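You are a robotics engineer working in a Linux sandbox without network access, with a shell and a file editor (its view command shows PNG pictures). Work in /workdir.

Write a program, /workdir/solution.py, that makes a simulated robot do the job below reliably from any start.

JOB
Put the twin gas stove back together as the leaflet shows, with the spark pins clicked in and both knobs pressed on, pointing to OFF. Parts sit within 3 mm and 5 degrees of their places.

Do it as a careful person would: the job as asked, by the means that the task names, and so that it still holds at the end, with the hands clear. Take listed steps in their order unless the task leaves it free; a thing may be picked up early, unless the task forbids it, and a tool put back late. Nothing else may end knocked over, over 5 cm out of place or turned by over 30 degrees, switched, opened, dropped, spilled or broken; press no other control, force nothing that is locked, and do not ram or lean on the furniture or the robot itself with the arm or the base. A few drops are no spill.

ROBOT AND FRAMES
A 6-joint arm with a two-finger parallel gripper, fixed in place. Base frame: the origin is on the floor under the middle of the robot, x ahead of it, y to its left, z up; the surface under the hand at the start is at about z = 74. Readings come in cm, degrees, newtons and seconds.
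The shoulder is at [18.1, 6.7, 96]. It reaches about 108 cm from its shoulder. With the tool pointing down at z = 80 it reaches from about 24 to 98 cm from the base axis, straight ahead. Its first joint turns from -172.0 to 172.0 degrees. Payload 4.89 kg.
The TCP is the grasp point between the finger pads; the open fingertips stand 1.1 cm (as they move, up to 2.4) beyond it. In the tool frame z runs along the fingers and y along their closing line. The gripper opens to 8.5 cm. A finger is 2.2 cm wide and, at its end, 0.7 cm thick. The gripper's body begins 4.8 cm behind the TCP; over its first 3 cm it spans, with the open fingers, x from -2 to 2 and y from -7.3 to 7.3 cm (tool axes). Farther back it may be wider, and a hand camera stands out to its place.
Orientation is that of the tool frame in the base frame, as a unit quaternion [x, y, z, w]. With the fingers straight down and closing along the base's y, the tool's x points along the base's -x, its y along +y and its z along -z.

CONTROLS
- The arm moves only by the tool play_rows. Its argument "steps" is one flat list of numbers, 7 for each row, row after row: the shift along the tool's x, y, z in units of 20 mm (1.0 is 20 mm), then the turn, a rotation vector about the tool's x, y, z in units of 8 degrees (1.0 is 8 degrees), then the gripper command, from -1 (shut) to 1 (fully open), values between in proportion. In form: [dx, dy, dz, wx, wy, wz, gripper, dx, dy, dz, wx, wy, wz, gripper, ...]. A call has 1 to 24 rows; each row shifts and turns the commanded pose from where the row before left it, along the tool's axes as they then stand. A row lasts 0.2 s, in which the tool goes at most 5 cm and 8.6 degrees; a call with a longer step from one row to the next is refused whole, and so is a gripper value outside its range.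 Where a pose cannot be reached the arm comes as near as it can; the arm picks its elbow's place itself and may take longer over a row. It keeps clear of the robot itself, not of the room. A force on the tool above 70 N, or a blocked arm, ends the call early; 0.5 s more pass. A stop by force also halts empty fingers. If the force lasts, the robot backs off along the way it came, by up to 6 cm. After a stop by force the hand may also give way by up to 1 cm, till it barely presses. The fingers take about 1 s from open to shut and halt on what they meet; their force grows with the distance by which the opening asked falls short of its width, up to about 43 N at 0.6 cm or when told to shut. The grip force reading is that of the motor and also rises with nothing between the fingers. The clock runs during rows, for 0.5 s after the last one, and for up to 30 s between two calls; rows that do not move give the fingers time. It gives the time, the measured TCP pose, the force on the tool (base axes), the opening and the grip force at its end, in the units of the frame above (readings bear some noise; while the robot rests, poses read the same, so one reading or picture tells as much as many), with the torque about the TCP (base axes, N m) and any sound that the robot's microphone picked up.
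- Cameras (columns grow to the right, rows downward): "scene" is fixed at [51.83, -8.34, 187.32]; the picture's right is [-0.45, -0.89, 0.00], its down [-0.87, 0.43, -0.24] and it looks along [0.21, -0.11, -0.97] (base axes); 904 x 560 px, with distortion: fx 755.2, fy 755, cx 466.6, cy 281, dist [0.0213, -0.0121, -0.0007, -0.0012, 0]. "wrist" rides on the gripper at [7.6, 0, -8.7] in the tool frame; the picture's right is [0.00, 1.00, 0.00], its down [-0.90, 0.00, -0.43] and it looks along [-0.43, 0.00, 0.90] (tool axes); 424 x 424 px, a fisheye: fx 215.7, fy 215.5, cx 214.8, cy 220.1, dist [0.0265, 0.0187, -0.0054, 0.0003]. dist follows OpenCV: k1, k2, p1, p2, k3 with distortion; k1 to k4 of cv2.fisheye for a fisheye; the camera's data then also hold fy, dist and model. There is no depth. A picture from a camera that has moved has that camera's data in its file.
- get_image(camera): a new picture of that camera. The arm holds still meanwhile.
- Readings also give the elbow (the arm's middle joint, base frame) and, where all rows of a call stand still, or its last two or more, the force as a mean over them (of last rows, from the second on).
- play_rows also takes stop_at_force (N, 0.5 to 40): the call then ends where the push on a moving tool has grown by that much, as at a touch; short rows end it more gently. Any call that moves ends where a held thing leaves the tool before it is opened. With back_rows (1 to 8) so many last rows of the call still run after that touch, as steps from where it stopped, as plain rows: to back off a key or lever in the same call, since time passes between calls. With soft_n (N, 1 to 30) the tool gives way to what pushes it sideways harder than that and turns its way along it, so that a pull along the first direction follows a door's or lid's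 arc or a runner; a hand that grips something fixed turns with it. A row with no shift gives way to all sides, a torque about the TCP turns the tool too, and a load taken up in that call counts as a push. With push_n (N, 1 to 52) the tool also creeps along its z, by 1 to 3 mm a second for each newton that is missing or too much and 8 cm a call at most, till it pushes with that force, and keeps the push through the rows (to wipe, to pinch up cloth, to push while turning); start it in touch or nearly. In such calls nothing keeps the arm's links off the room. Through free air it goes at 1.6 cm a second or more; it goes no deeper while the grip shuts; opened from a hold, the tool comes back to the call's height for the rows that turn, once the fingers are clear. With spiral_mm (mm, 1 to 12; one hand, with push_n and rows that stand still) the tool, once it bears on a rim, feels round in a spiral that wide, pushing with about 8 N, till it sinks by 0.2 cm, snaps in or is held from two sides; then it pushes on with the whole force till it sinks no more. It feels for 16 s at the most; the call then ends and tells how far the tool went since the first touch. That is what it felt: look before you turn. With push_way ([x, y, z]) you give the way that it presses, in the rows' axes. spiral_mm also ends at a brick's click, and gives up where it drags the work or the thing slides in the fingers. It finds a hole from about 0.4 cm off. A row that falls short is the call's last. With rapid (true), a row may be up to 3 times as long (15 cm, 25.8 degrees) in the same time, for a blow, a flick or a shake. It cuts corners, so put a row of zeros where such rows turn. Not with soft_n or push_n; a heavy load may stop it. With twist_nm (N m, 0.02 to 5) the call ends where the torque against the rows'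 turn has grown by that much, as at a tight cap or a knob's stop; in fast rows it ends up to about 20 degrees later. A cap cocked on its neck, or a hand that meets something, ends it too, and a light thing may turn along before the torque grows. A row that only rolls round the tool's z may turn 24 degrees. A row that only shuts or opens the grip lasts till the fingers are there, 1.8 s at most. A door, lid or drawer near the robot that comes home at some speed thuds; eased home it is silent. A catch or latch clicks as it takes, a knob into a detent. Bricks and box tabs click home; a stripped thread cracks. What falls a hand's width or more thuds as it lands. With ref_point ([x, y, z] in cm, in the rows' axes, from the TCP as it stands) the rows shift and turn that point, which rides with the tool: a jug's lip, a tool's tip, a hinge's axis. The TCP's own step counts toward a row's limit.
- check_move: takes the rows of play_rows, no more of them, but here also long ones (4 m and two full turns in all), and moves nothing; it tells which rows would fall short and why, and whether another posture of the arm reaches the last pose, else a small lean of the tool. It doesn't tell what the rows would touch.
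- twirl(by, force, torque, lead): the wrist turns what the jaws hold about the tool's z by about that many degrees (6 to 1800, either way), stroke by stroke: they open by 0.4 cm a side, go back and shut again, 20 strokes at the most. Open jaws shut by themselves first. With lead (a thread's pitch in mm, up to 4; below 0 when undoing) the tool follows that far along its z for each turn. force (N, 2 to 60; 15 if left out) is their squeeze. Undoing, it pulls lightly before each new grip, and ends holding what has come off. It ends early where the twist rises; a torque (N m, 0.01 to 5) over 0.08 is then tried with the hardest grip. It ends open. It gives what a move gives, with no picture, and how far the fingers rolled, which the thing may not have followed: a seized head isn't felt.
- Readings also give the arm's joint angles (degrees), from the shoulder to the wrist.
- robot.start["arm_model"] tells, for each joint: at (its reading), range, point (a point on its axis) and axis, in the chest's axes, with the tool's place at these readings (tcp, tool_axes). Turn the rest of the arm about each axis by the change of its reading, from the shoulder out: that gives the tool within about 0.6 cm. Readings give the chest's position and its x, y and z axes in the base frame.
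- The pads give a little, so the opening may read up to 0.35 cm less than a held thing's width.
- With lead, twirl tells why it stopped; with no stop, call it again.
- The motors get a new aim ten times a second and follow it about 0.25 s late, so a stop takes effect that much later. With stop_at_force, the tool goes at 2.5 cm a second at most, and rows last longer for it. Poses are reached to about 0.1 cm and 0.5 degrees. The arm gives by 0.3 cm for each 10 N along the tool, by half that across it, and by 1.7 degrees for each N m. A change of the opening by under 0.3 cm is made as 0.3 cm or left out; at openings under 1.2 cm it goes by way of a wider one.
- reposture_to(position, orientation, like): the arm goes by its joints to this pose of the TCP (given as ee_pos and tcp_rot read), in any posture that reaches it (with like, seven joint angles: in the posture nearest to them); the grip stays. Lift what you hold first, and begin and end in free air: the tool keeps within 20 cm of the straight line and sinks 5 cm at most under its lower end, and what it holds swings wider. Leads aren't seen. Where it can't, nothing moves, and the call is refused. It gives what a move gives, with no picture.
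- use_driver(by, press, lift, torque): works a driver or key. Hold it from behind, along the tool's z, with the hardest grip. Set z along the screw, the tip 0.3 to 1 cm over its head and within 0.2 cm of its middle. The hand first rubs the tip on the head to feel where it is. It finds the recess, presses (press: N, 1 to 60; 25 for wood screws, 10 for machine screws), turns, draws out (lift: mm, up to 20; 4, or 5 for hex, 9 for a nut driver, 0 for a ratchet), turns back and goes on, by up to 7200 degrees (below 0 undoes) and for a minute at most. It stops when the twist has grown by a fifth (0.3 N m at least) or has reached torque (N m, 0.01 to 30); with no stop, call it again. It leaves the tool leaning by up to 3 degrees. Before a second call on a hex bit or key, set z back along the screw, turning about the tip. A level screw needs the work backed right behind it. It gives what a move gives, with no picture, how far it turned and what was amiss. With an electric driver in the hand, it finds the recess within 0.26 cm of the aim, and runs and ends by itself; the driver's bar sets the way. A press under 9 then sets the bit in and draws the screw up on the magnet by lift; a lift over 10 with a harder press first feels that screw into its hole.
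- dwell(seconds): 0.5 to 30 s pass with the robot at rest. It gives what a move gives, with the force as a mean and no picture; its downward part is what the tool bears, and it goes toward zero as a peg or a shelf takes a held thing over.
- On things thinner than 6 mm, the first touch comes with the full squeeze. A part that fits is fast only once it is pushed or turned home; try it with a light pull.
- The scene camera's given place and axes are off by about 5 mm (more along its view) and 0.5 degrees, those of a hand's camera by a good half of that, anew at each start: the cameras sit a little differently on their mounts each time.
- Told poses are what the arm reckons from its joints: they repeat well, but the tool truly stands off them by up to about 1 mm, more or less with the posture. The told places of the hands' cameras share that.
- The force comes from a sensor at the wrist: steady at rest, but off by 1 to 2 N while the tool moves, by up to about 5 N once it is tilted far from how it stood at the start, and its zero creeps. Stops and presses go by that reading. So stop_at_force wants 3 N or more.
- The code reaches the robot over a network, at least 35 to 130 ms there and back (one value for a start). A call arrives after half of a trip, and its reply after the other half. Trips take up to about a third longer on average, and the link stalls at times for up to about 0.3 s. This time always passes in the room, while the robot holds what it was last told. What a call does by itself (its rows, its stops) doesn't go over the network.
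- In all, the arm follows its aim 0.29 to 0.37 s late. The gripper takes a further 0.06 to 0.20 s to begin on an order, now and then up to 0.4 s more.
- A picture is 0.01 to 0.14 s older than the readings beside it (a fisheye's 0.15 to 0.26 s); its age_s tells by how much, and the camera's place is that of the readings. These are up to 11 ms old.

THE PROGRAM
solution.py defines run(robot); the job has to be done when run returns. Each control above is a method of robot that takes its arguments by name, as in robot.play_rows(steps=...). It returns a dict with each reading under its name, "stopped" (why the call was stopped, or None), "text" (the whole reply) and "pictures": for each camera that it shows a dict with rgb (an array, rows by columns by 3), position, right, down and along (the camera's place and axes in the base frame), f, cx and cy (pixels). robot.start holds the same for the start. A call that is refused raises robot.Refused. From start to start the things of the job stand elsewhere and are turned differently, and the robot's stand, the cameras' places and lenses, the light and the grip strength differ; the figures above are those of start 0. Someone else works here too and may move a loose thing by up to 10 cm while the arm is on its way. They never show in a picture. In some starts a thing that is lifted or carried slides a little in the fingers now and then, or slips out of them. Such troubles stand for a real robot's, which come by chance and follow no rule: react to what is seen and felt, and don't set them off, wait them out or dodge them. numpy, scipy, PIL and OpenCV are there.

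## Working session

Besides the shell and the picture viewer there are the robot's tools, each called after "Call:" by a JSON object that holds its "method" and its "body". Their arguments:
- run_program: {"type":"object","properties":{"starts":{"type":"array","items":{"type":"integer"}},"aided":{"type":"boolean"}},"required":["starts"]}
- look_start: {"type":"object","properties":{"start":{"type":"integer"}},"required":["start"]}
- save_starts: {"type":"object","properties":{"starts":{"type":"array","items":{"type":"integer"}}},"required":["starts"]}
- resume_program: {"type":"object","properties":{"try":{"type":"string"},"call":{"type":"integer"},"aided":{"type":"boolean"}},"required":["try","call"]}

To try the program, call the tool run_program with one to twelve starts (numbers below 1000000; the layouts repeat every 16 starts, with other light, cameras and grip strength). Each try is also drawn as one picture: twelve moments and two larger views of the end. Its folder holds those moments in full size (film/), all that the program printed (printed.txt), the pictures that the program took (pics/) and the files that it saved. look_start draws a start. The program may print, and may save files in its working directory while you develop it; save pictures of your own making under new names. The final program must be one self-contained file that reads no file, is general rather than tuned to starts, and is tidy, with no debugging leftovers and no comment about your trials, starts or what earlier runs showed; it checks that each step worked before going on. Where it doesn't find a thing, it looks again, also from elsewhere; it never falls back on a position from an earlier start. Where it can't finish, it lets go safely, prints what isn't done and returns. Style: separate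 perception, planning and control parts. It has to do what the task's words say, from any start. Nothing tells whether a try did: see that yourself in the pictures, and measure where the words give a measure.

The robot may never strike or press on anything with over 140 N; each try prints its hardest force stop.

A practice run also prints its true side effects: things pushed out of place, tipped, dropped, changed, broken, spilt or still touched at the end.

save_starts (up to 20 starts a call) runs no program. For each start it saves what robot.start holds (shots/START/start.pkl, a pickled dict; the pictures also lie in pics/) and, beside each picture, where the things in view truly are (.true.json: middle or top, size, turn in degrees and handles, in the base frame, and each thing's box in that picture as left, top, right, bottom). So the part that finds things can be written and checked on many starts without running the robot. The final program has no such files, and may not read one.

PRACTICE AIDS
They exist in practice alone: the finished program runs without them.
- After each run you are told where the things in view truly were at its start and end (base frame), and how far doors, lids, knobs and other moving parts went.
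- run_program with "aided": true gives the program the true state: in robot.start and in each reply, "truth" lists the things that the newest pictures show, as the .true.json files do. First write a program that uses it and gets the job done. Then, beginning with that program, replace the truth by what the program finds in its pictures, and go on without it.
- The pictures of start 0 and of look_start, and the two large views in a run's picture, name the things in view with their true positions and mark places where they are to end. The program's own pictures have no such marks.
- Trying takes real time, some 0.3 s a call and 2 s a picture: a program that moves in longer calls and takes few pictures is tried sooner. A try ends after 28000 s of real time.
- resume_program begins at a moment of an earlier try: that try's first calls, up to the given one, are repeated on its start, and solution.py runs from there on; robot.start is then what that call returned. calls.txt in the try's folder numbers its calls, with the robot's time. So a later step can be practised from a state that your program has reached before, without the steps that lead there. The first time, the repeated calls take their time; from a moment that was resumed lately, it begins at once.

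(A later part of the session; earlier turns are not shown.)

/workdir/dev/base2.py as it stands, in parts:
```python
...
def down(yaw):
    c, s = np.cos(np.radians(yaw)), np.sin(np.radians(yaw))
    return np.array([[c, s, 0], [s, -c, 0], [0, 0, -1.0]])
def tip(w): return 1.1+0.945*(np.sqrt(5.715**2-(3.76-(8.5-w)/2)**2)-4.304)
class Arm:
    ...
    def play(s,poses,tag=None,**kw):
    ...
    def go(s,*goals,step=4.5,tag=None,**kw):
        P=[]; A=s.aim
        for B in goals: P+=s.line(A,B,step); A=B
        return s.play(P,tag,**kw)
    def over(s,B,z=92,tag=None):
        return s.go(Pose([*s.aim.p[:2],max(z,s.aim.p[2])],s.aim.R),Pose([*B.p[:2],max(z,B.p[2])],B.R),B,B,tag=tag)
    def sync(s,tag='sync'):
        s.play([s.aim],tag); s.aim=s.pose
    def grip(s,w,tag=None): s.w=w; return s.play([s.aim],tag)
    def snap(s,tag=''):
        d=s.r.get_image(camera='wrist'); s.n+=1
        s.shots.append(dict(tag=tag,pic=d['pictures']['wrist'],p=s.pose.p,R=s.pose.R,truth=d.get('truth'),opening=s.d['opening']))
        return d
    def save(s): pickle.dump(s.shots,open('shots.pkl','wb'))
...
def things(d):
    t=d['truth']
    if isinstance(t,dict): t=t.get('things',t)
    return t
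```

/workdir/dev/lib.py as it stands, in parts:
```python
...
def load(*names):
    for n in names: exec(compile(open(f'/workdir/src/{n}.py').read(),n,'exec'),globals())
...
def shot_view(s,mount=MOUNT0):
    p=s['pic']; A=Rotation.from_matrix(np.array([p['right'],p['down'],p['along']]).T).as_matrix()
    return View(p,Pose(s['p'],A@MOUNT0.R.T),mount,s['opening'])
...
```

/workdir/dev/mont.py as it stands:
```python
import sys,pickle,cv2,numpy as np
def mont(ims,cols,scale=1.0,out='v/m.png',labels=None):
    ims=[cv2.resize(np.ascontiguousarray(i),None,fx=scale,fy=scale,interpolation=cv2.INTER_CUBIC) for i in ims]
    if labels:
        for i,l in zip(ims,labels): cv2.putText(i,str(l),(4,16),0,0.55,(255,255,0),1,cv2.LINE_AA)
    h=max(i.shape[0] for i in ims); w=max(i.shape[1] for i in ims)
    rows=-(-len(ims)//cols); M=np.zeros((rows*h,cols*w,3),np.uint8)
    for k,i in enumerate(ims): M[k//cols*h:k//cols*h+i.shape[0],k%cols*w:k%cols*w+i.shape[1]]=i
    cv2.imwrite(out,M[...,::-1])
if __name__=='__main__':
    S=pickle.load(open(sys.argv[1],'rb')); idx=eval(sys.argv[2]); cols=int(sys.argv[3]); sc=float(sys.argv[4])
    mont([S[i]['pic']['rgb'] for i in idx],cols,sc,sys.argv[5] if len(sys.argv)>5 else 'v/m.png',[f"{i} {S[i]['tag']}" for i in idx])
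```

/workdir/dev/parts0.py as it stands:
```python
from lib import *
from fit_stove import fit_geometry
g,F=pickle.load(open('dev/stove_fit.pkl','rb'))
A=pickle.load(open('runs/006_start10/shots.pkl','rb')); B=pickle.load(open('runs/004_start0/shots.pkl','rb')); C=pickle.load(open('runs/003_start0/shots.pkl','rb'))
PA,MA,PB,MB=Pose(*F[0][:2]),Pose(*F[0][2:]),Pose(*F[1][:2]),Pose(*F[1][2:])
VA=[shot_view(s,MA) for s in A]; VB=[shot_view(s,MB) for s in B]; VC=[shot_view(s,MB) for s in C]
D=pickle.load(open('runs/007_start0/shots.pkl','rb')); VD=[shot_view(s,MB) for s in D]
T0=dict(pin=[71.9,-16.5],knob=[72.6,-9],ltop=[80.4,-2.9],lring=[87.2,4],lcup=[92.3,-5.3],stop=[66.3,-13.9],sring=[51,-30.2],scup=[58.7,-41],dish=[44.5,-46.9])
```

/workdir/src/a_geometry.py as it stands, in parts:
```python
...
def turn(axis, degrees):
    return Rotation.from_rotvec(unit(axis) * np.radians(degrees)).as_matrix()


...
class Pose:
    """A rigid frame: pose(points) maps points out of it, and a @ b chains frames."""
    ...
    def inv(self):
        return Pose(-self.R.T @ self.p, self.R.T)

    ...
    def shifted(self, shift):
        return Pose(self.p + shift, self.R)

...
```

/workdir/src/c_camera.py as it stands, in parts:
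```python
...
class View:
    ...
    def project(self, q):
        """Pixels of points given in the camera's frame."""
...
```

```bash
cd /workdir; cat > dev/p3.py <<'EOF'
def run(robot):
    a=Arm(robot); a.w=2.5
    Rs=turn(Z,-135); S=Pose([71.76,-19.46,75.1],Rs)
    def show(name,tag):
        d=a.snap(tag)
        for t in things(d):
            if t['name']==name and np.linalg.norm(np.array(t['centre'])-a.pose.p)<14: print('     ',tag,name,'stove',S.inv(t['centre']),'rel',np.array(t['centre'])-a.pose.p,'yaw',t['yaw'],'tilt',t['tilt'],'foot',round(t['foot_top_z'][0]-75.1,2))
    def move(name,P,G,w,goal,extra=None,gw=0,z=92):
        """P part pose, G tool in part frame"""
        print('=====',name); T=P@G
        a.grip(w); a.over(T.shifted([0,0,4]),z); a.go(T,T,step=1,stop_at_force=8,tag='down')
        a.grip(gw,'shut'); a.go(T.shifted([0,0,1.0]),step=.5,tag='lift1'); a.go(T.shifted([0,0,10]),T.shifted([0,0,10]),T.shifted([0,0,10]),tag='lift'); show(name,'held')
        H=goal@G
        a.over(H.shifted([0,0,4]),z+3,tag='hover'); show(name,'hover'); a.go(H.shifted([0,0,1.5]))
        a.go(H.shifted([0,0,-1.5]),step=.2,stop_at_force=4,tag='in'); print('   above goal',a.pose.p[2]-H.p[2]); show(name,'touch')
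        if extra: extra(); print('   above goal',a.pose.p[2]-H.p[2]); show(name,'extra')
        a.grip(w,'open'); a.go(a.aim.shifted([0,0,6])); a.sync(); show(name,'left')
    def spiral(): a.play([a.aim]*10,'spiral',push_n=8,spiral_mm=4)
    def at(x,y,yaw=0): return Pose([x,y,75.1],turn(Z,yaw))
    def seat(x,y,z,yaw=0): return Pose(S([x,y,z]),turn(Z,yaw))
    # dishes: wall on the robot's -y side, closing along base y
    for (x,y),sx,off in (((84.1,20.4),-1,0),((35,-34.3),1,.2)):
        G=Pose([*(turn(Z,45)@[6.0,0,0])[:2],0.35+tip(.6)],down(135))
        move('drip dish',at(x,y),G,2.4,seat(10.5*sx+off,2,5.8),spiral if off else None)
    for nm,(x,y),sx,r in (('large burner cup',(83.8,5),-1,2.9),('small burner cup',(48.1,-30.4),1,2.2)):
        move(nm,at(x,y),Pose([0,0,1.4+tip(2*r)],down(135+(45 if sx<0 else -30))),2*r+1.2,seat(10.5*sx,2,6.4,-45 if sx<0 else 30))
    for nm,(x,y),sx,r in (('large flame ring',(75.3,10.25),-1,2.9),('small flame ring',(37.8,-22),1,2.2)):
        move(nm,at(x,y),Pose([0,0,.5+tip(2*r)],down(225)),2*r+1.2,seat(10.5*sx,2,8.8,-90))
    for nm,(x,y),sx,r in (('large burner top',(68.7,5.7),-1,2.7),('small burner top',(46.7,-18.5),1,2.0)):
        move(nm,at(x,y),Pose([0,0,.6+tip(2*r)],down(225)),2*r+1.2,seat(10.5*sx,2,9.9,-90))
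    def press():
        a.play([a.aim]*10,'spiral',push_n=25,spiral_mm=4); a.play([a.aim]*10,'push',push_n=40,soft_n=2); a.play([a.aim]*8,'relax',push_n=1,soft_n=1)
    for (x,y,yaw),sx in (((65.9,-2,-135),-1),((50.6,-10.3,2),1)):
        move('stove knob',at(x,y,yaw),Pose([0,0,.6+tip(1.1)],down(-90)),2.6,seat(3.8*sx,-8.1,6.1,-135),press)
    G=Pose([*(turn(Z,45)@[5.7,0,0])[:2],4.6+tip(.4)],down(45))
    move('pan support',at(44.8,-48.3,-43+90*2),G,2.4,seat(10.5,2,5.8,-135-90),z=99)
    G=Pose([*(turn(Z,45)@[5.7,0,0])[:2],4.6+tip(.4)],down(45)@turn(Y,-15))
    move('pan support',at(103.3,4.5,-57+180),G,2.4,seat(-10.5,2,5.8,-135-90),z=97)
    a.save()
EOF
cat src/a_geometry.py dev/base2.py dev/p3.py > solution.py; tail -3 runs/009_start8/calls.txt | cut -c1-200
```

```text
79 114.7 s play_rows
80 115.6 s play_rows
81 115.6 s get_image
```

Call:
{"method": "resume_program", "body": {"try": "009_start8", "call": 80, "aided": true}}

```text
start 8: the program ran to its end; ended at 417 s after 202 calls; force stops 0; side effects: none; picture: runs/010_start8/film.png
truly, at the start (base frame, cm): drip dish middle [84.1, 20.4, 75.7], turned 130.0 degrees; large burner cup middle [83.8, 5.0, 76.5], turned 45.0 degrees; large flame ring middle [75.3, 10.3, 75.9], turned -135.0 degrees; large burner top middle [68.7, 5.7, 75.9], turned 167.0 degrees; pan support middle [103.3, 4.5, 78.2], turned -57.0 degrees; drip dish middle [35.0, -34.3, 75.7], turned -135.0 degrees; small burner cup middle [48.1, -30.4, 76.5], turned -135.0 degrees; small flame ring middle [37.8, -22.0, 75.9], turned -112.0 degrees; small burner top middle [46.7, -18.5, 75.9], turned 12.0 degrees; pan support middle [44.8, -48.3, 78.2], turned -43.0 degrees; spark pin middle [61.3, -5.9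, 77.0], turned -135.0 degrees; stove knob middle [65.9, -2.0, 76.2], turned -135.0 degrees; spark pin middle [58.2, -9.0, 77.0], turned -135.0 degrees; stove knob middle [50.6, -10.3, 76.2], turned 2.0 degrees
truly, at the end (base frame, cm): drip dish middle [80.6, -13.4, 81.5], turned 130.0 degrees; large burner cup middle [80.6, -13.5, 82.9], turned 0.0 degrees; large flame ring middle [80.6, -13.5, 84.6], turned 135.0 degrees; large burner top middle [80.6, -13.5, 85.7], turned 78.0 degrees; pan support middle [80.6, -13.5, 84.0], turned -45.0 degrees; drip dish middle [65.8, -28.3, 81.5], turned -135.0 degrees; small burner cup middle [65.7, -28.3, 82.9], turned -105.0 degrees; small flame ring middle [65.7, -28.2, 84.6], turned 156.0 degrees; small burner top middle [65.7, -28.2, 85.7], turned -79.0 degrees; pan support middle [65.8, -28.3, 84.0], turned -45.0 degrees; spark pin middle [83.2, -16.1, 83.3], turned -135.0 degrees; stove knob middle [68.7, -11.1, 82.3], turned -135.0 degrees; spark pin middle [68.4, -30.9, 83.3], turned -137.0 degrees; stove knob middle [63.4, -16.4, 82.3], turned -135.0 degrees; twin stove middle [71.4, -19.8, 78.7], turned -135.0 degrees; gas stove board middle [67.5, -15.2, 75.2], turned -135.0 degrees
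 foot 9.7
[181] in: t=391.4 p=[ 60.14 -28.3   88.04] off=[ 0.09 -0.    1.61] ang=0.28 F=[-0.1 -0.2 -1.6] T=[0.02 0.09 0.01] w=0.53 g=40.4 stop=stopped in row 10: the force on the tool []
   above goal 0.11356263132699951
      touch pan support stove [10.47  2.04  8.9 ] rel [ 5.66  0.   -4.04] yaw -45.0 tilt 0 foot 5.8
[183] open: t=392.8 p=[ 60.14 -28.3   88.04] off=[0. 0. 0.] ang=0.00 F=[ 0.3 -0.1  0.2] T=[0.01 0.04 0.  ] w=2.4 g=0.0 stop= ['mean force: [0.09, -0.18, -0.07]']
[185] sync: t=394.8 p=[ 60.06 -28.31  94.01] off=[-0.08 -0.01 -0.03] ang=0.00 F=[ 0.1 -0.1  0. ] T=[ 0.01  0.01 -0.02] w=2.4 g=0.1 stop= ['mean force: [0.13, 0.2, -0.09]']
      left pan support stove [10.47  2.04  8.9 ] rel [  5.74   0.01 -10.01] yaw -45.0 tilt 0 foot 5.8
===== pan support
[189] down: t=402.4 p=[97.91  5.55 82.13] off=[ 0.19 -0.14  0.  ] ang=0.41 F=[-0.1  0.1 -0.2] T=[ 0.   -0.06  0.01] w=2.4 g=0.0 stop= []
[190] shut: t=403.8 p=[97.9   5.56 82.13] off=[ 0.18 -0.13  0.  ] ang=0.21 F=[-0.4  0.3 -0.3] T=[ 0.01 -0.07  0.1 ] w=0.53 g=40.2 stop= ['mean force: [-0.43, 0.15, -0.03]']
[191] lift1: t=404.9 p=[97.87  5.55 83.06] off=[ 0.15 -0.14 -0.07] ang=0.40 F=[-0.8  0.  -2.3] T=[ 0.03 -0.04  0.  ] w=0.53 g=39.6 stop= []
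[192] lift: t=406.4 p=[97.82  5.56 92.11] off=[ 0.1  -0.13 -0.02] ang=0.40 F=[-0.3 -0.5 -3. ] T=[0.1  0.02 0.01] w=0.53 g=40.2 stop= ['mean force: [-0.42, -0.07, -2.43]']
      held pan support stove [-39.1    5.36  13.1 ] rel [ 5.38 -1.16 -3.91] yaw -57.0 tilt 0 foot 9.9
[194] hover: t=409.6 p=[ 75.   -13.47  91.92] off=[ 0.1  -0.02 -0.01] ang=0.39 F=[-0.7  0.5 -2.7] T=[-0.07 -0.02 -0.01] w=0.53 g=39.8 stop= []
      hover pan support stove [-10.39   1.97  12.9 ] rel [ 5.5  -0.03 -3.92] yaw -45.0 tilt 0 foot 9.7
[197] in: t=413.2 p=[ 75.02 -13.48  87.91] off=[ 0.12 -0.03  1.48] ang=0.39 F=[0.1 0.7 1.4] T=[-0.13  0.17 -0.01] w=0.53 g=39.2 stop=stopped in row 10: the force on the tool []
   above goal -0.016437368673010155
      touch pan support stove [-10.47   2.04   8.9 ] rel [ 5.58 -0.02 -3.91] yaw -45.0 tilt 0 foot 5.8
[199] open: t=414.6 p=[ 75.02 -13.48  87.91] off=[0. 0. 0.] ang=0.11 F=[-0.1  0.6  0.5] T=[-0.08 -0.02 -0.01] w=2.4 g=0.0 stop= ['mean force: [-0.17, 0.82, 0.33]']
[201] sync: t=416.6 p=[ 75.   -13.46  93.91] off=[-0.02  0.02  0.  ] ang=0.11 F=[-0.1 -0.5 -1.1] T=[ 0.06 -0.08  0.01] w=2.4 g=0.1 stop= ['mean force: [0.06, -0.46, -0.98]']
      left pan support stove [-10.47   2.04   8.9 ] rel [ 5.6  -0.04 -9.91] yaw -45.0 tilt 0 foot 5.8
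```

```bash
cd /workdir; cat $(ls -d runs/* | tail -1)/printed.txt | grep -v -e 'lift1' -e ' sync' | sed -e 's/ t=[0-9.]*//' -e "s/'mean force: \[[^]]*\]',\?//" -e 's/stop= \[\]//' -e 's/ p=\[[^]]*\]//'| cut -c1-260
```

```text
===== drip dish
[3] down: off=[ 0.15 -0.02  0.01] ang=0.18 F=[0.3 0.1 0.5] T=[-0.01  0.06  0.  ] w=2.56 g=0.0 
[4] shut: off=[ 0.15 -0.02  0.08] ang=0.31 F=[0.5 0.6 1.5] T=[-0.17  0.12  0.  ] w=0.6 g=40.6 
[6] lift: off=[ 0.18 -0.05  0.01] ang=0.18 F=[ 0.8 -0.1 -0.6] T=[ 0.03  0.1  -0.02] w=0.6 g=39.9 
      held drip dish stove [-37.12 -19.39  10.  ] rel [-4.22 -4.09 -2.79] yaw 130.0 tilt 6 foot 8.7
[8] hover: off=[ 0.05 -0.01 -0.01] ang=0.18 F=[-0.3 -0.2 -0.2] T=[ 0.05 -0.05  0.  ] w=0.6 g=40.5 
      hover drip dish stove [-10.68   1.97   9.8 ] rel [-4.19 -4.08 -2.77] yaw 130.0 tilt 7 foot 8.3
[11] in: off=[ 0.05 -0.01  1.53] ang=0.82 F=[ 0.4 -0.1  1. ] T=[-0.07  0.11  0.02] w=0.6 g=40.3 stop=stopped in row 11: the force on the tool []
   above goal 0.029590470847267625
      touch drip dish stove [-10.54   1.97   6.5 ] rel [-4.29 -4.18 -2.11] yaw 130.0 tilt 0 foot 5.8
[13] open: off=[0.   0.01 0.03] ang=0.81 F=[1.3 1.2 0.7] T=[ 0.09  0.09 -0.02] w=2.4 g=0.2 
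      left drip dish stove [-10.54   1.97   6.4 ] rel [-4.32 -4.08 -8.14] yaw 130.0 tilt 0 foot 5.8
===== drip dish
[19] down: off=[-0.05 -0.07  0.07] ang=0.21 F=[ 0.4 -0.2  0.2] T=[ 0.03  0.05 -0.01] w=2.4 g=0.1 
[20] shut: off=[-0.05 -0.07  0.1 ] ang=0.37 F=[ 0.6 -0.2  0.9] T=[-0.11  0.21  0.  ] w=0.65 g=41.4 
[22] lift: off=[-0.05 -0.07  0.01] ang=0.21 F=[-0.2  0.1 -0.7] T=[ 0.   -0.05 -0.01] w=0.65 g=40.8 
      held drip dish stove [ 36.42 -15.57  10.  ] rel [-4.19 -4.07 -2.79] yaw -135.0 tilt 6 foot 8.7
[24] hover: off=[-0.03 -0.04  0.07] ang=0.21 F=[ 0.4  0.7 -0.2] T=[-0.07  0.07  0.  ] w=0.65 g=40.2 
      hover drip dish stove [10.61  2.04  9.8 ] rel [-4.12 -4.16 -2.85] yaw -135.0 tilt 7 foot 8.4
[27] in: off=[-0.07 -0.05  2.01] ang=0.16 F=[0.4 0.  1.1] T=[-0.03  0.02  0.02] w=0.65 g=41.0 stop=stopped in row 8: the force on the tool  []
   above goal 0.5095904708472716
      touch drip dish stove [10.68  1.97  6.7 ] rel [-4.18 -4.15 -2.39] yaw -135.0 tilt 2 foot 5.8
[29] spiral: off=[ 0.29  0.2  -0.52] ang=1.96 F=[-0.1  0.5  0.7] T=[-0.09  0.16 -0.07] w=0.65 g=40.3 stop=stopped in row 10: it sank and bears aga [ 'the tool went since the first touch: [0.24, 0.18, -0.48]']
   above goal -0.010409529152724417
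      extra drip dish stove [10.47  2.04  6.5 ] rel [-4.27 -4.25 -2.07] yaw -135.0 tilt 0 foot 5.8
[31] open: off=[0.03 0.   0.07] ang=0.11 F=[0.4 0.  2.2] T=[ 0.02  0.11 -0.01] w=2.4 g=0.0 
      left drip dish stove [10.47  2.04  6.4 ] rel [-4.29 -4.18 -8.13] yaw -135.0 tilt 0 foot 5.8
===== large burner cup
[37] down: off=[-0.03  0.06  0.13] ang=0.38 F=[-0.2 -0.1  0.4] T=[ 0.01 -0.02 -0.01] w=7.0 g=0.0 
[38] shut: off=[-0.05  0.07  0.15] ang=0.28 F=[ 0.2  0.1 -0.4] T=[-0.01  0.03 -0.01] w=5.8 g=40.9 
[40] lift: off=[-0.07  0.08  0.13] ang=0.28 F=[ 1.   0.  -1.7] T=[ 0.02  0.15 -0.02] w=5.8 g=40.6 
      held large burner cup stove [-25.88  -8.85  11.4 ] rel [ 0.07  0.02 -2.06] yaw 45.0 tilt 0 foot 10.0
[42] hover: off=[-0.02  0.01  0.05] ang=0.33 F=[ 0.2 -0.3  0.1] T=[ 0.04  0.04 -0.01] w=5.8 g=41.4 
      hover large burner cup stove [-10.47   2.04  11.8 ] rel [ 0.02 -0.06 -1.98] yaw 0.0 tilt 0 foot 10.3
[45] in: off=[0.   0.06 1.65] ang=0.36 F=[0.8 0.3 0.9] T=[-0.06  0.09 -0.01] w=5.8 g=41.1 stop=stopped in row 10: the force on the tool []
   above goal 0.15028990881899063
      touch large burner cup stove [-10.54   1.97   7.9 ] rel [ 0.   -0.01 -1.98] yaw 0.0 tilt 0 foot 6.4
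[47] open: off=[0. 0. 0.] ang=0.00 F=[0.8 0.  0.7] T=[0.   0.13 0.  ] w=7.03 g=0.0 
      left large burner cup stove [-10.54   1.97   7.8 ] rel [ 0.02  0.   -8.03] yaw 0.0 tilt 0 foot 6.4
===== small burner cup
[53] down: off=[ 0.01 -0.06  0.13] ang=0.26 F=[-0.5 -0.1 -0.3] T=[ 0.02 -0.06  0.  ] w=5.64 g=0.0 
[54] shut: off=[ 0.   -0.06  0.14] ang=0.26 F=[-0.6 -0.1  0. ] T=[ 0.01 -0.09  0.  ] w=4.39 g=40.6 
[56] lift: off=[ 0.08 -0.05  0.14] ang=0.26 F=[ 0.6  0.  -0.9] T=[ 0.    0.09 -0.02] w=4.39 g=41.1 
      held small burner cup stove [24.47 -8.99 11.4 ] rel [-0.08  0.05 -2.33] yaw -135.0 tilt 0 foot 10.0
[58] hover: off=[0.02 0.04 0.05] ang=0.08 F=[0.  0.1 0.4] T=[-0.01  0.    0.  ] w=4.39 g=40.6 
      hover small burner cup stove [10.47  1.9  11.7 ] rel [-0.07  0.06 -2.34] yaw -105.0 tilt 0 foot 10.3
[61] in: off=[ 0.06 -0.01  1.64] ang=0.08 F=[0.3 0.1 0.6] T=[-0.03  0.04  0.  ] w=4.39 g=40.2 stop=stopped in row 10: the force on the tool []
   above goal 0.14402898213516835
      touch small burner cup stove [10.47  2.04  7.8 ] rel [-0.01  0.01 -2.33] yaw -105.0 tilt 0 foot 6.4
[63] open: off=[0. 0. 0.] ang=0.00 F=[0. 0. 0.] T=[-0.01  0.01  0.  ] w=5.69 g=0.1 
      left small burner cup stove [10.47  2.04  7.8 ] rel [-0.01  0.   -8.31] yaw -105.0 tilt 0 foot 6.4
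===== large flame ring
[69] down: off=[-0.08  0.02  0.09] ang=0.21 F=[ 0.3  0.7 -0.4] T=[-0.1   0.05 -0.01] w=7.08 g=0.0 
[70] shut: off=[-0.07  0.01  0.12] ang=0.21 F=[0.1 0.5 0.3] T=[-0.07  0.02  0.  ] w=5.8 g=40.9 
[72] lift: off=[-0.08  0.    0.09] ang=0.21 F=[ 0.4  0.1 -0.5] T=[ 0.    0.06 -0.02] w=5.8 g=40.9 
      held large flame ring stove [-23.55 -18.54  10.8 ] rel [ 0.08  0.05 -1.72] yaw -135.0 tilt 0 foot 10.0
[74] hover: off=[-0.02 -0.03  0.  ] ang=0.24 F=[-0.2  0.1  0. ] T=[-0.02 -0.02  0.  ] w=5.8 g=40.3 
      hover large flame ring stove [-10.47   2.04  13.5 ] rel [ 0.02 -0.02 -1.73] yaw 135.0 tilt 0 foot 12.7
[77] in: off=[-0.02 -0.03  1.52] ang=0.24 F=[-0.3  0.2  1.4] T=[-0.05 -0.05  0.  ] w=5.8 g=41.1 stop=stopped in row 10: the force on the tool []
   above goal 0.020289908818995173
      touch large flame ring stove [-10.47   2.04   9.5 ] rel [ 0.02 -0.02 -1.75] yaw 135.0 tilt 0 foot 8.7
[79] open: off=[0. 0. 0.] ang=0.00 F=[-0.3  0.2  1. ] T=[-0.03 -0.04  0.  ] w=7.0 g=0.1 
      left large flame ring stove [-10.47   2.04   9.5 ] rel [ 0.02 -0.02 -7.71] yaw 135.0 tilt 0 foot 8.7
===== small flame ring
[85] down: off=[-0.09  0.1   0.22] ang=0.34 F=[-0.4  0.4  0.2] T=[-0.06 -0.05  0.  ] w=5.59 g=0.0 
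[86] shut: off=[-0.09  0.1   0.25] ang=0.34 F=[0.2 0.1 0. ] T=[-0.01  0.03 -0.01] w=4.37 g=40.6 
[88] lift: off=[-0.08  0.11  0.27] ang=0.34 F=[ 0.3 -0.2 -0.7] T=[ 0.03  0.06 -0.02] w=4.37 g=40.8 
      held small flame ring stove [ 25.81 -22.36  10.8 ] rel [-0.02 -0.01 -2.16] yaw -113.0 tilt 0 foot 10.0
[90] hover: off=[-0.03  0.04  0.14] ang=0.31 F=[ 0.3  0.3 -0.8] T=[-0.04  0.06  0.  ] w=4.37 g=40.9 
      hover small flame ring stove [10.47  2.04 13.5 ] rel [ 0.08 -0.04 -2.13] yaw 157.0 tilt 1 foot 12.7
[93] in: off=[0.04 0.02 1.66] ang=0.36 F=[ 0.9 -0.5  0.7] T=[ 0.07  0.12 -0.01] w=4.37 g=41.1 stop=stopped in row 10: the force on the tool []
   above goal 0.16402898213516437
      touch small flame ring stove [10.47  2.04  9.6 ] rel [ 0.01 -0.02 -2.05] yaw 157.0 tilt 1 foot 8.7
[95] open: off=[0.   0.   0.01] ang=0.11 F=[ 0.6 -0.4  0.2] T=[0.05 0.09 0.  ] w=5.64 g=0.1 
      left small flame ring stove [10.47  2.04  9.5 ] rel [ 0.08 -0.03 -8.16] yaw 157.0 tilt 0 foot 8.7
===== large burner top
[101] down: off=[ 0.09 -0.02 -0.07] ang=0.18 F=[0.1 0.4 0.4] T=[-0.06  0.01  0.01] w=6.65 g=0.0 
[102] shut: off=[ 0.09 -0.02 -0.05] ang=0.18 F=[0.  0.3 0.7] T=[-0.04  0.01  0.  ] w=5.33 g=41.7 
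[104] lift: off=[ 0.05 -0.01 -0.04] ang=0.18 F=[-0.2 -0.4 -0.7] T=[ 0.06 -0.02 -0.01] w=5.33 g=41.0 
      held large burner top stove [-15.56 -19.88  10.8 ] rel [-0.05 -0.09 -1.77] yaw 167.0 tilt 0 foot 10.0
[106] hover: off=[ 0.01 -0.01 -0.03] ang=0.35 F=[ 0.5  0.8 -0.4] T=[-0.12  0.08  0.  ] w=5.33 g=41.2 
      hover large burner top stove [-10.47   2.04  14.7 ] rel [-0.01 -0.04 -1.78] yaw 78.0 tilt 0 foot 13.9
[109] in: off=[ 0.02 -0.02  1.46] ang=0.24 F=[0.9 0.1 0.8] T=[-0.01  0.07  0.  ] w=5.33 g=40.5 stop=stopped in row 11: the force on the tool []
   above goal -0.0432487925204299
      touch large burner top stove [-10.47   2.04  10.7 ] rel [-0.02 -0.03 -1.77] yaw 78.0 tilt 0 foot 9.9
[111] open: off=[0. 0. 0.] ang=0.00 F=[0.7 0.6 0.2] T=[-0.08  0.1   0.  ] w=6.6 g=0.0 
      left large burner top stove [-10.47   2.04  10.6 ] rel [-0.02 -0.02 -7.86] yaw 78.0 tilt 0 foot 9.8
===== small burner top
[117] down: off=[-0.05  0.17 -0.06] ang=0.25 F=[1.  0.5 0.3] T=[-0.08  0.15  0.  ] w=5.21 g=0.0 
[118] shut: off=[-0.06  0.18 -0.05] ang=0.25 F=[0.5 0.6 0.7] T=[-0.08  0.07 -0.01] w=3.92 g=40.8 
[120] lift: off=[-0.02  0.15 -0.04] ang=0.25 F=[0.  0.  0.2] T=[ 0.    0.01 -0.01] w=3.92 g=40.8 
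      held small burner top stove [ 17.04 -18.54  10.8 ] rel [-0.08 -0.05 -2.  ] yaw 11.0 tilt 0 foot 10.0
[122] hover: off=[-0.05  0.07 -0.02] ang=0.31 F=[ 0.1  0.4 -0.5] T=[-0.05  0.01  0.  ] w=3.92 g=40.5 
      hover small burner top stove [10.54  1.82 14.7 ] rel [-0.1   0.03 -2.02] yaw -79.0 tilt 0 foot 13.9
[125] in: off=[-0.03  0.05  1.42] ang=0.29 F=[-0.3  0.6  0.4] T=[-0.11 -0.04  0.  ] w=3.92 g=40.5 stop=stopped in row 10: the force on the tool []
   above goal -0.0814726484874484
      touch small burner top stove [10.47  1.9  10.7 ] rel [-0.02  0.05 -1.96] yaw -79.0 tilt 0 foot 9.9
[127] open: off=[0. 0. 0.] ang=0.00 F=[ 0.1  0.6 -0.2] T=[-0.09  0.02  0.01] w=5.21 g=0.1 
      left small burner top stove [10.47  1.9  10.6 ] rel [-0.03  0.02 -8.03] yaw -79.0 tilt 0 foot 9.8
===== stove knob
[133] down: off=[-0.04 -0.04 -0.03] ang=0.21 F=[-0.8  0.2  0.7] T=[-0.03 -0.1   0.  ] w=2.59 g=0.1 
[134] shut: off=[-0.04 -0.04 -0.03] ang=0.21 F=[-0.7  0.   0.7] T=[-0.02 -0.08  0.  ] w=1.27 g=41.6 
[136] lift: off=[-0.04 -0.04 -0.01] ang=0.18 F=[ 0.7 -0.2 -0.9] T=[0.03 0.1  0.  ] w=1.27 g=42.1 
      held stove knob stove [ -8.2  -16.49  11.1 ] rel [ 0.04  0.04 -1.92] yaw -135.0 tilt 0 foot 10.0
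[138] hover: off=[-0.05 -0.01 -0.03] ang=0.21 F=[ 0.4 -0.7 -0.3] T=[0.11 0.05 0.  ] w=1.27 g=42.5 
      hover stove knob stove [-3.68 -8.15 11.2 ] rel [-0.07 -0.04 -1.9 ] yaw -135.0 tilt 0 foot 10.1
[141] in: off=[-0.03 -0.02  1.6 ] ang=0.21 F=[0.  0.2 0.3] T=[-0.04 -0.09  0.  ] w=1.27 g=41.6 stop=stopped in row 9: the force on the tool  []
   above goal 0.09690264599733212
      touch stove knob stove [-3.75 -8.08  7.3 ] rel [ 0.01 -0.03 -1.93] yaw -135.0 tilt 0 foot 6.2
[143] spiral: off=[ 0.11 -0.03  0.01] ang=0.71 F=[-0.7  0.8  2.7] T=[-0.09 -0.02 -0.01] w=1.27 g=42.3 stop=stopped in row 10: it sank and bears aga [ 'the tool went since the first touch: [0.09, -0.05, 0.02]']
[144] push: off=[-0.06  0.02 -0.14] ang=0.57 F=[-0.2  0.6 40.9] T=[-0.13  0.02 -0.03] w=1.27 g=41.5 stop= [ 'heard: snap']
[145] relax: off=[0. 0. 0.] ang=0.27 F=[ 0.4 -0.1  0.5] T=[0.01 0.01 0.01] w=1.27 g=41.5 
   above goal -0.03309735400266334
      extra stove knob stove [-3.75 -8.08  7.2 ] rel [-0.04 -0.02 -1.9 ] yaw -135.0 tilt 0 foot 6.1
[147] open: off=[-0.01 -0.01  0.  ] ang=0.49 F=[ 0.2  0.2 -0.1] T=[-0.04  0.02  0.  ] w=2.64 g=0.1 
      left stove knob stove [-3.75 -8.08  7.2 ] rel [ 0.01 -0.11 -7.9 ] yaw -135.0 tilt 0 foot 6.1
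===== stove knob
[153] down: off=[ 0.   -0.12 -0.01] ang=0.31 F=[-0.1  0.1  0.1] T=[-0.01 -0.01  0.01] w=2.64 g=0.0 
[154] shut: off=[ 0.   -0.12 -0.01] ang=0.31 F=[0.1 0.1 0.4] T=[0.   0.02 0.01] w=1.27 g=42.0 
[156] lift: off=[ 0.   -0.11  0.04] ang=0.31 F=[ 0.2  0.1 -0.6] T=[-0.03  0.03 -0.01] w=1.27 g=41.1 
      held stove knob stove [  8.41 -21.51  11.2 ] rel [ 0.    0.21 -1.87] yaw 2.0 tilt 0 foot 10.0
[158] hover: off=[-0.02 -0.13  0.04] ang=0.34 F=[ 0.4 -0.5  0.5] T=[0.06 0.07 0.  ] w=1.27 g=42.2 
      hover stove knob stove [-3.75 -8.08  7.2 ] rel [ 5.37  5.45 -5.97] yaw -135.0 tilt 0 foot 6.1
      hover stove knob stove [ 3.89 -7.79 11.2 ] rel [ 0.17 -0.15 -1.97] yaw -135.0 tilt 0 foot 10.1
[161] in: off=[-0.02 -0.14  2.59] ang=0.34 F=[-0.1  0.   0.2] T=[-0.01 -0.01  0.  ] w=1.27 g=41.7 stop=stopped in row 5: the force on the tool  []
   above goal 1.086902645997327
      touch stove knob stove [-3.75 -8.08  7.2 ] rel [ 5.37  5.46 -3.02] yaw -135.0 tilt 0 foot 6.1
      touch stove knob stove [ 3.89 -7.79  8.3 ] rel [ 0.17 -0.14 -1.92] yaw -135.0 tilt 0 foot 7.2
[163] spiral: off=[-0.08  0.27 -0.97] ang=0.11 F=[0.8 0.  1.5] T=[0.01 0.07 0.  ] w=1.27 g=42.1 stop=stopped in row 10: it sank and bears aga [ 'the tool went since the first touch: [-0.08, 0.25, -0.97]']
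[164] push: off=[ 0.    0.01 -0.12] ang=0.36 F=[ 0.7  0.5 39.9] T=[0.04 0.03 0.01] w=1.27 g=42.6 stop= [ 'heard: snap']
[165] relax: off=[ 0.01 -0.01  0.  ] ang=0.16 F=[ 0.6 -0.9  0.4] T=[0.08 0.04 0.02] w=1.27 g=41.8 
   above goal -0.0030973540026622004
      extra stove knob stove [-3.75 -8.08  7.2 ] rel [ 5.44  5.19 -1.93] yaw -135.0 tilt 0 foot 6.1
      extra stove knob stove [ 3.75 -8.08  7.2 ] rel [ 0.14 -0.11 -1.93] yaw -135.0 tilt 0 foot 6.1
[167] open: off=[0. 0. 0.] ang=0.00 F=[ 0.8 -0.3  0.2] T=[0.04 0.1  0.01] w=2.64 g=0.0 
      left stove knob stove [-3.75 -8.08  7.2 ] rel [ 5.44  5.17 -7.91] yaw -135.0 tilt 0 foot 6.1
      left stove knob stove [ 3.75 -8.08  7.2 ] rel [ 0.14 -0.13 -7.91] yaw -135.0 tilt 0 foot 6.1
===== pan support
[173] down: off=[0.01 0.04 0.07] ang=0.20 F=[0.3 0.  0. ] T=[0.   0.05 0.  ] w=2.33 g=0.0 
[174] shut: off=[0.01 0.04 0.08] ang=0.13 F=[-0.1 -0.5  0.2] T=[ 0.02 -0.01  0.02] w=0.53 g=40.8 
[176] lift: off=[0.01 0.04 0.07] ang=0.31 F=[ 0.3  0.2 -1.3] T=[-0.05  0.16 -0.01] w=0.53 g=39.9 
      held pan support stove [39.53  1.26 13.1 ] rel [ 5.59  0.16 -4.  ] yaw -43.0 tilt 0 foot 9.9
[178] hover: off=[ 0.03 -0.01 -0.01] ang=0.28 F=[-0.2  0.2 -1.3] T=[-0.02  0.08  0.  ] w=0.53 g=39.8 
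      hover pan support stove [10.54  1.97 12.8 ] rel [ 5.62  0.01 -4.02] yaw -45.0 tilt 0 foot 9.7
[181] in: off=[ 0.09 -0.    1.61] ang=0.28 F=[-0.1 -0.2 -1.6] T=[0.02 0.09 0.01] w=0.53 g=40.4 stop=stopped in row 10: the force on the tool []
   above goal 0.11356263132699951
      touch pan support stove [10.47  2.04  8.9 ] rel [ 5.66  0.   -4.04] yaw -45.0 tilt 0 foot 5.8
[183] open: off=[0. 0. 0.] ang=0.00 F=[ 0.3 -0.1  0.2] T=[0.01 0.04 0.  ] w=2.4 g=0.0 
      left pan support stove [10.47  2.04  8.9 ] rel [  5.74   0.01 -10.01] yaw -45.0 tilt 0 foot 5.8
===== pan support
[189] down: off=[ 0.19 -0.14  0.  ] ang=0.41 F=[-0.1  0.1 -0.2] T=[ 0.   -0.06  0.01] w=2.4 g=0.0 
[190] shut: off=[ 0.18 -0.13  0.  ] ang=0.21 F=[-0.4  0.3 -0.3] T=[ 0.01 -0.07  0.1 ] w=0.53 g=40.2 
[192] lift: off=[ 0.1  -0.13 -0.02] ang=0.40 F=[-0.3 -0.5 -3. ] T=[0.1  0.02 0.01] w=0.53 g=40.2 
      held pan support stove [-39.1    5.36  13.1 ] rel [ 5.38 -1.16 -3.91] yaw -57.0 tilt 0 foot 9.9
[194] hover: off=[ 0.1  -0.02 -0.01] ang=0.39 F=[-0.7  0.5 -2.7] T=[-0.07 -0.02 -0.01] w=0.53 g=39.8 
      hover pan support stove [-10.39   1.97  12.9 ] rel [ 5.5  -0.03 -3.92] yaw -45.0 tilt 0 foot 9.7
[197] in: off=[ 0.12 -0.03  1.48] ang=0.39 F=[0.1 0.7 1.4] T=[-0.13  0.17 -0.01] w=0.53 g=39.2 stop=stopped in row 10: the force on the tool []
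   above goal -0.016437368673010155
      touch pan support stove [-10.47   2.04   8.9 ] rel [ 5.58 -0.02 -3.91] yaw -45.0 tilt 0 foot 5.8
[199] open: off=[0. 0. 0.] ang=0.11 F=[-0.1  0.6  0.5] T=[-0.08 -0.02 -0.01] w=2.4 g=0.0 
      left pan support stove [-10.47   2.04   8.9 ] rel [ 5.6  -0.04 -9.91] yaw -45.0 tilt 0 foot 5.8
```

View /workdir/runs/010_start8/film.png

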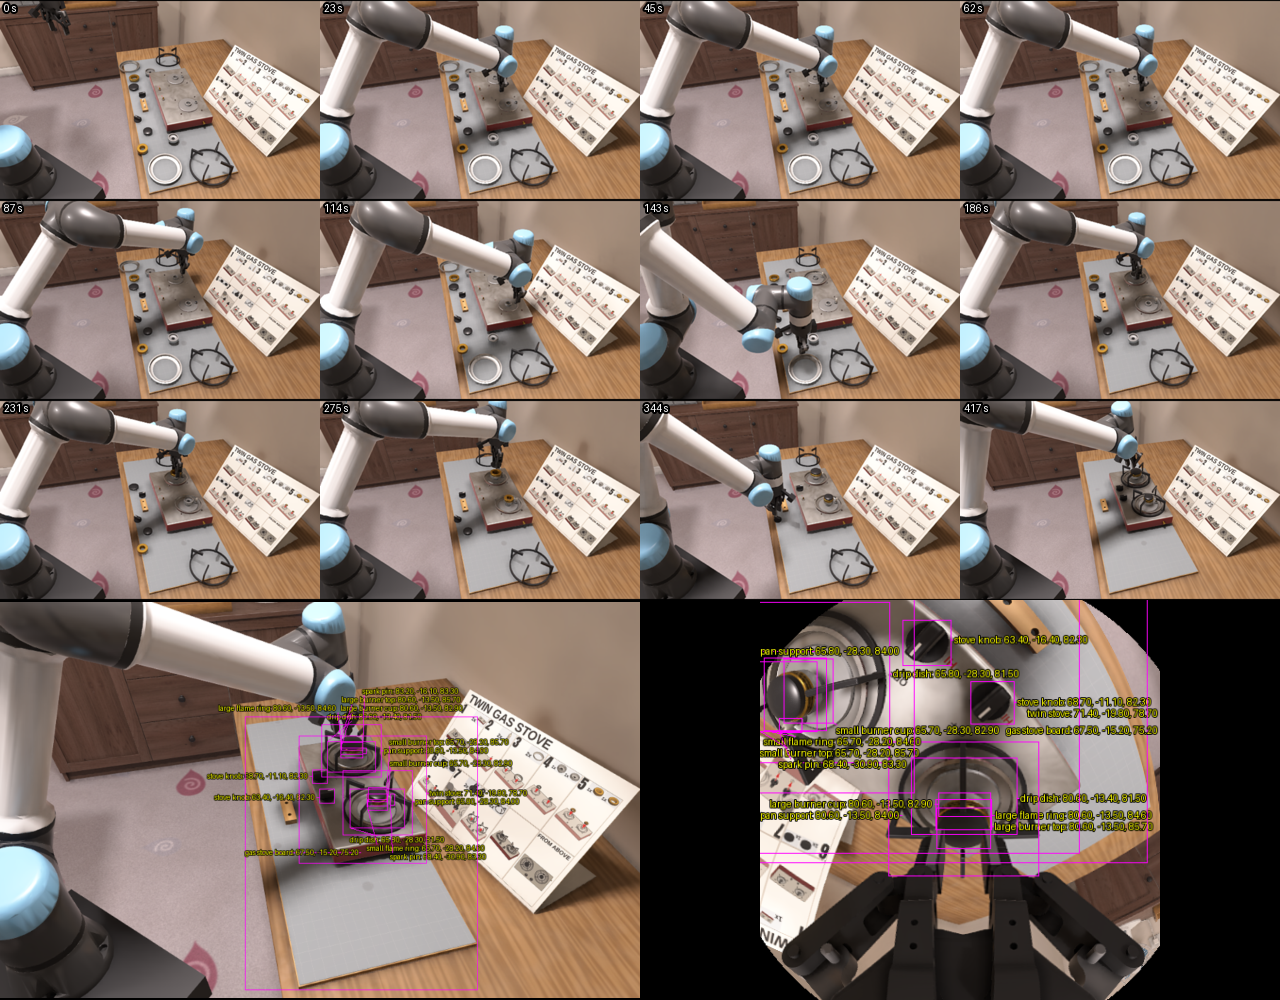

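```bash
cd /workdir; rm -f v/a.png; python - <<'EOF'
import sys; sys.path.insert(0,'dev')
from lib import *
S=pickle.load(open('runs/010_start8/shots.pkl','rb'))
print([(i,s['tag']) for i,s in enumerate(S)])
P=pickle.load(open('runs/008_start8/shots.pkl','rb'))
L=[P[1],P[2]]+[s for s in S if s['tag']=='hover'][1:11]
mont([(255*(s['pic']['rgb']/255.)**.75).astype(np.uint8) for s in L],4,1,'v/a.png')
EOF
```

```text
[(0, 'held'), (1, 'hover'), (2, 'touch'), (3, 'left'), (4, 'held'), (5, 'hover'), (6, 'touch'), (7, 'extra'), (8, 'left'), (9, 'held'), (10, 'hover'), (11, 'touch'), (12, 'left'), (13, 'held'), (14, 'hover'), (15, 'touch'), (16, 'left'), (17, 'held'), (18, 'hover'), (19, 'touch'), (20, 'left'), (21, 'held'), (22, 'hover'), (23, 'touch'), (24, 'left'), (25, 'held'), (26, 'hover'), (27, 'touch'), (28, 'left'), (29, 'held'), (30, 'hover'), (31, 'touch'), (32, 'left'), (33, 'held'), (34, 'hover'), (35, 'touch'), (36, 'extra'), (37, 'left'), (38, 'held'), (39, 'hover'), (40, 'touch'), (41, 'extra'), (42, 'left'), (43, 'held'), (44, 'hover'), (45, 'touch'), (46, 'left'), (47, 'held'), (48, 'hover'), (49, 'touch'), (50, 'left')]
```

View /workdir/v/a.png

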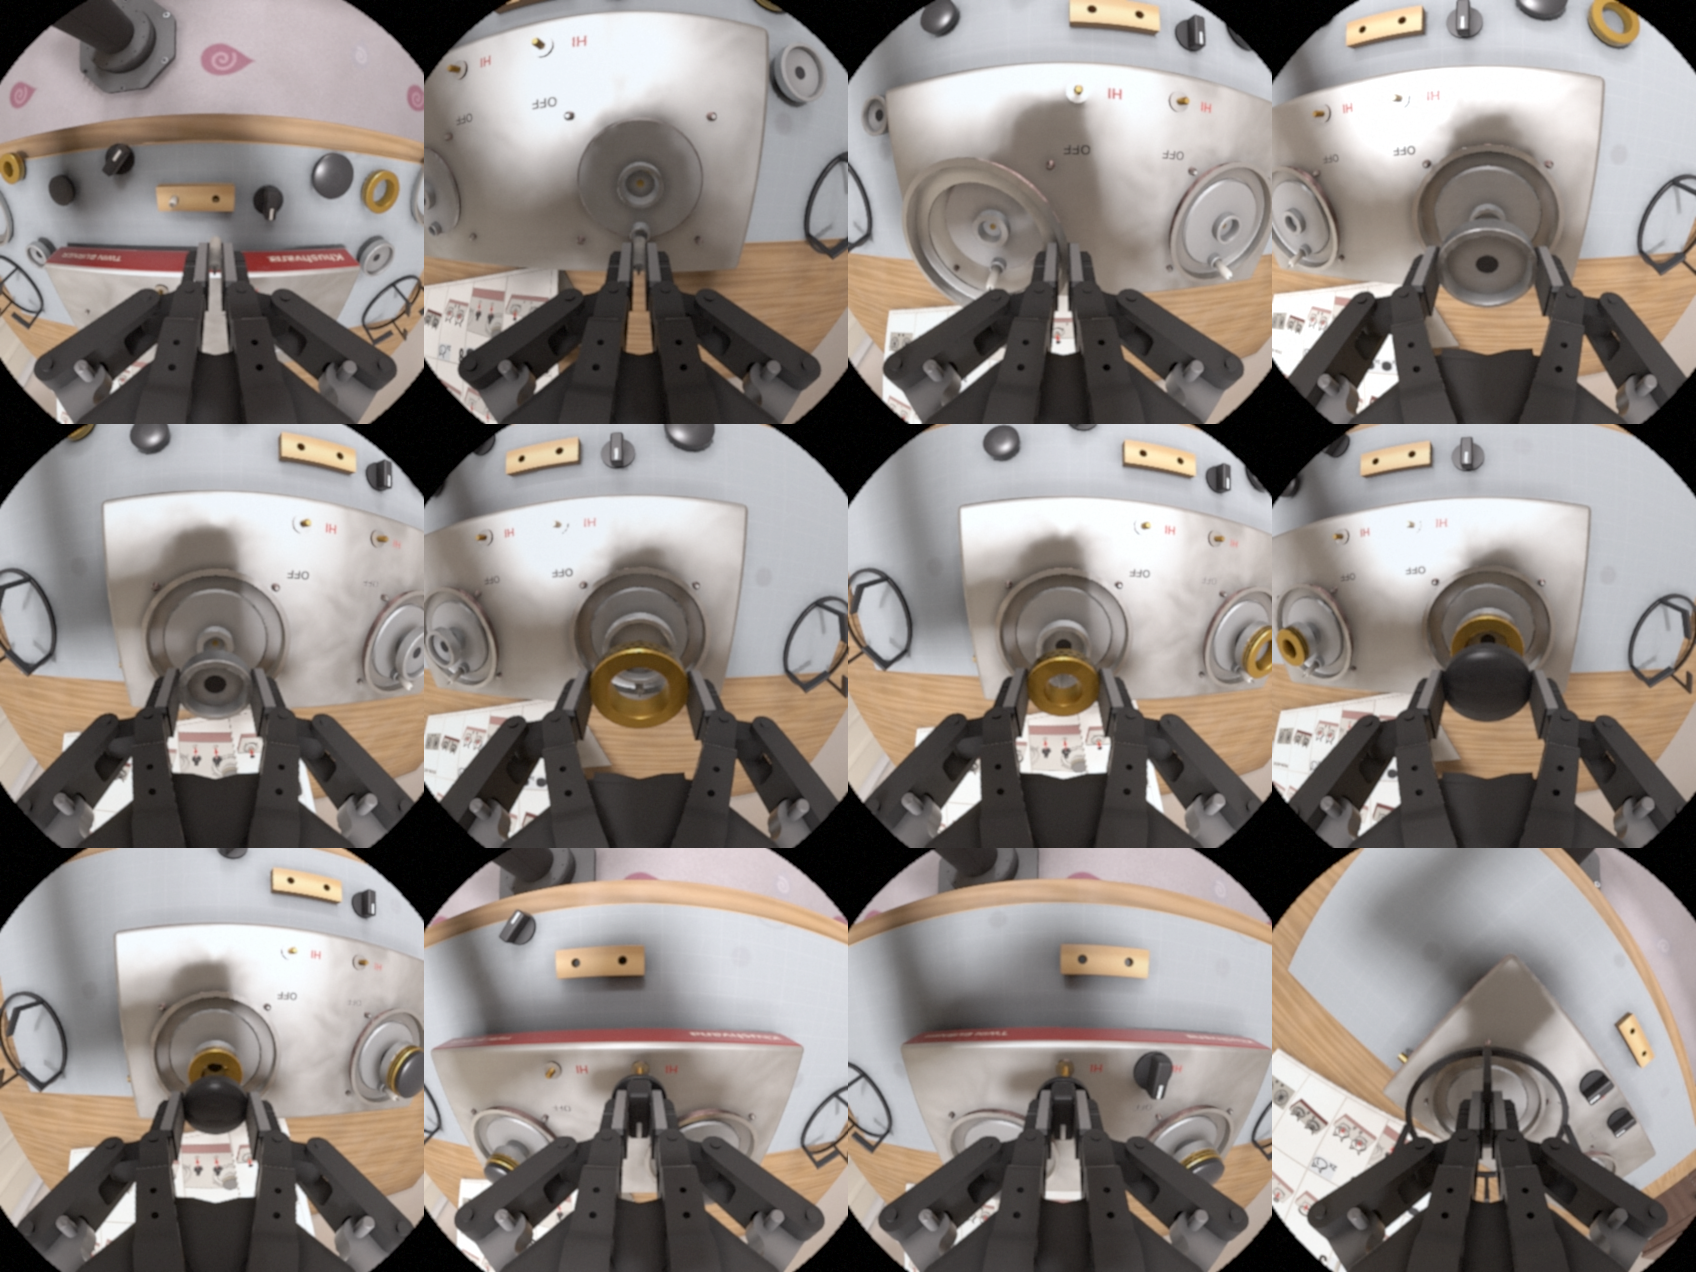

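```bash
cd /workdir; python - <<'EOF'
import pickle
g,F=pickle.load(open('dev/stove_fit.pkl','rb')); print({k:round(float(v),2) for k,v in g.items()})
EOF
cat > dev/t_mask.py <<'EOF'
from lib import *
import lib
def linkage(opening):
    out=3.76-(8.5-opening)/2
    return out,np.sqrt(5.715**2-out**2)
def tip(opening): return 1.1+0.945*(linkage(opening)[1]-linkage(8.5)[1])
def prism(half,outline):
    return np.array([(x,y,z) for x in (-half,half) for y,z in outline])
def gripper_outline(w):
    t=tip(w); y=w/2; out,fw=linkage(w); a=np.arctan2(out,fw)-np.arctan2(*linkage(8.5))
    ky,kz=3.06+3.2*np.cos(a-0.12+0.24),-8.35-3.2*np.sin(a+0.12)
    half=[prism(1.1,[(y,t),(y+.7,t),(y+1.4,t-3.8),(y,t-3.8)]),
          prism(1.4,[(y+.3,t-3.6),(y+1.5,t-3.4),(y+3.3,t-5.0),(y+3,t-5.8),(y+.3,t-5)]),
          prism(1.95,[(y+.2,t-4.2),(y+1.3,t-4.1),(2.0,-8),(.6,-7.7)]),
          prism(1.4,[(y+2,t-5),(y+3.3,t-5),(ky+.8,kz),(ky-.5,kz-.8)]),
          prism(1.0,[(ky+.6,kz),(ky,kz-.7),(3,-9),(3,-7.6)])]
    return [np.vstack([prism(1.3,[(-3,-6.5),(3,-6.5)]),prism(3.2,[(-3.4,-8.6),(3.4,-8.6)])])]+[c*[1,s,1] for c in half for s in (-1,1)]
lib.gripper_outline=gripper_outline
from parts0 import MB
G=pickle.load(open('runs/005_start0/shots.pkl','rb')); ims=[]
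for s in [G[-10],G[-7],G[-4],G[-1]]:
    v=shot_view(s,MB); im=(255*(v.rgb/255.)**.5).astype(np.uint8); im=cv2.resize(im,None,fx=2,fy=2,interpolation=cv2.INTER_CUBIC)
    for c in gripper_outline(s['opening']):
        c=np.concatenate([c[:,None]*(1-k)+c[None]*k for k in np.linspace(0,.5,5)]).reshape(-1,3)
        h=cv2.convexHull(((v.project(MB.inv(c))+.5)*2-.5).round().astype(np.int32)); cv2.polylines(im,[h],True,(0,255,0),1)
    ims.append(im[400:])
mont(ims,2,1,'v/a.png')
EOF
rm -f v/a.png; python dev/t_mask.py
```

```text
{'hx': 19.96, 'hy': 10.46, 'top': 5.8, 'hr': 0.33, 'bot': 1.38, 'bx': 10.51, 'by': 1.99, 'dr': 4.55, 'dh': 0.26, 'cr': 1.5, 'ch': 1.44, 'cil': 1.17, 'cir': 0.96, 'sy': 3.71, 'sr': 0.5, 'si': 0.5, 'sh': 1.36, 'st': 4.82, 'str_': 0.31, 'sth': 0.06, 'kx': 3.78, 'ky': -8.12, 'kr': 0.26, 'kh': 1.12, 'er': 0.79, 'eh': 0.25}
```

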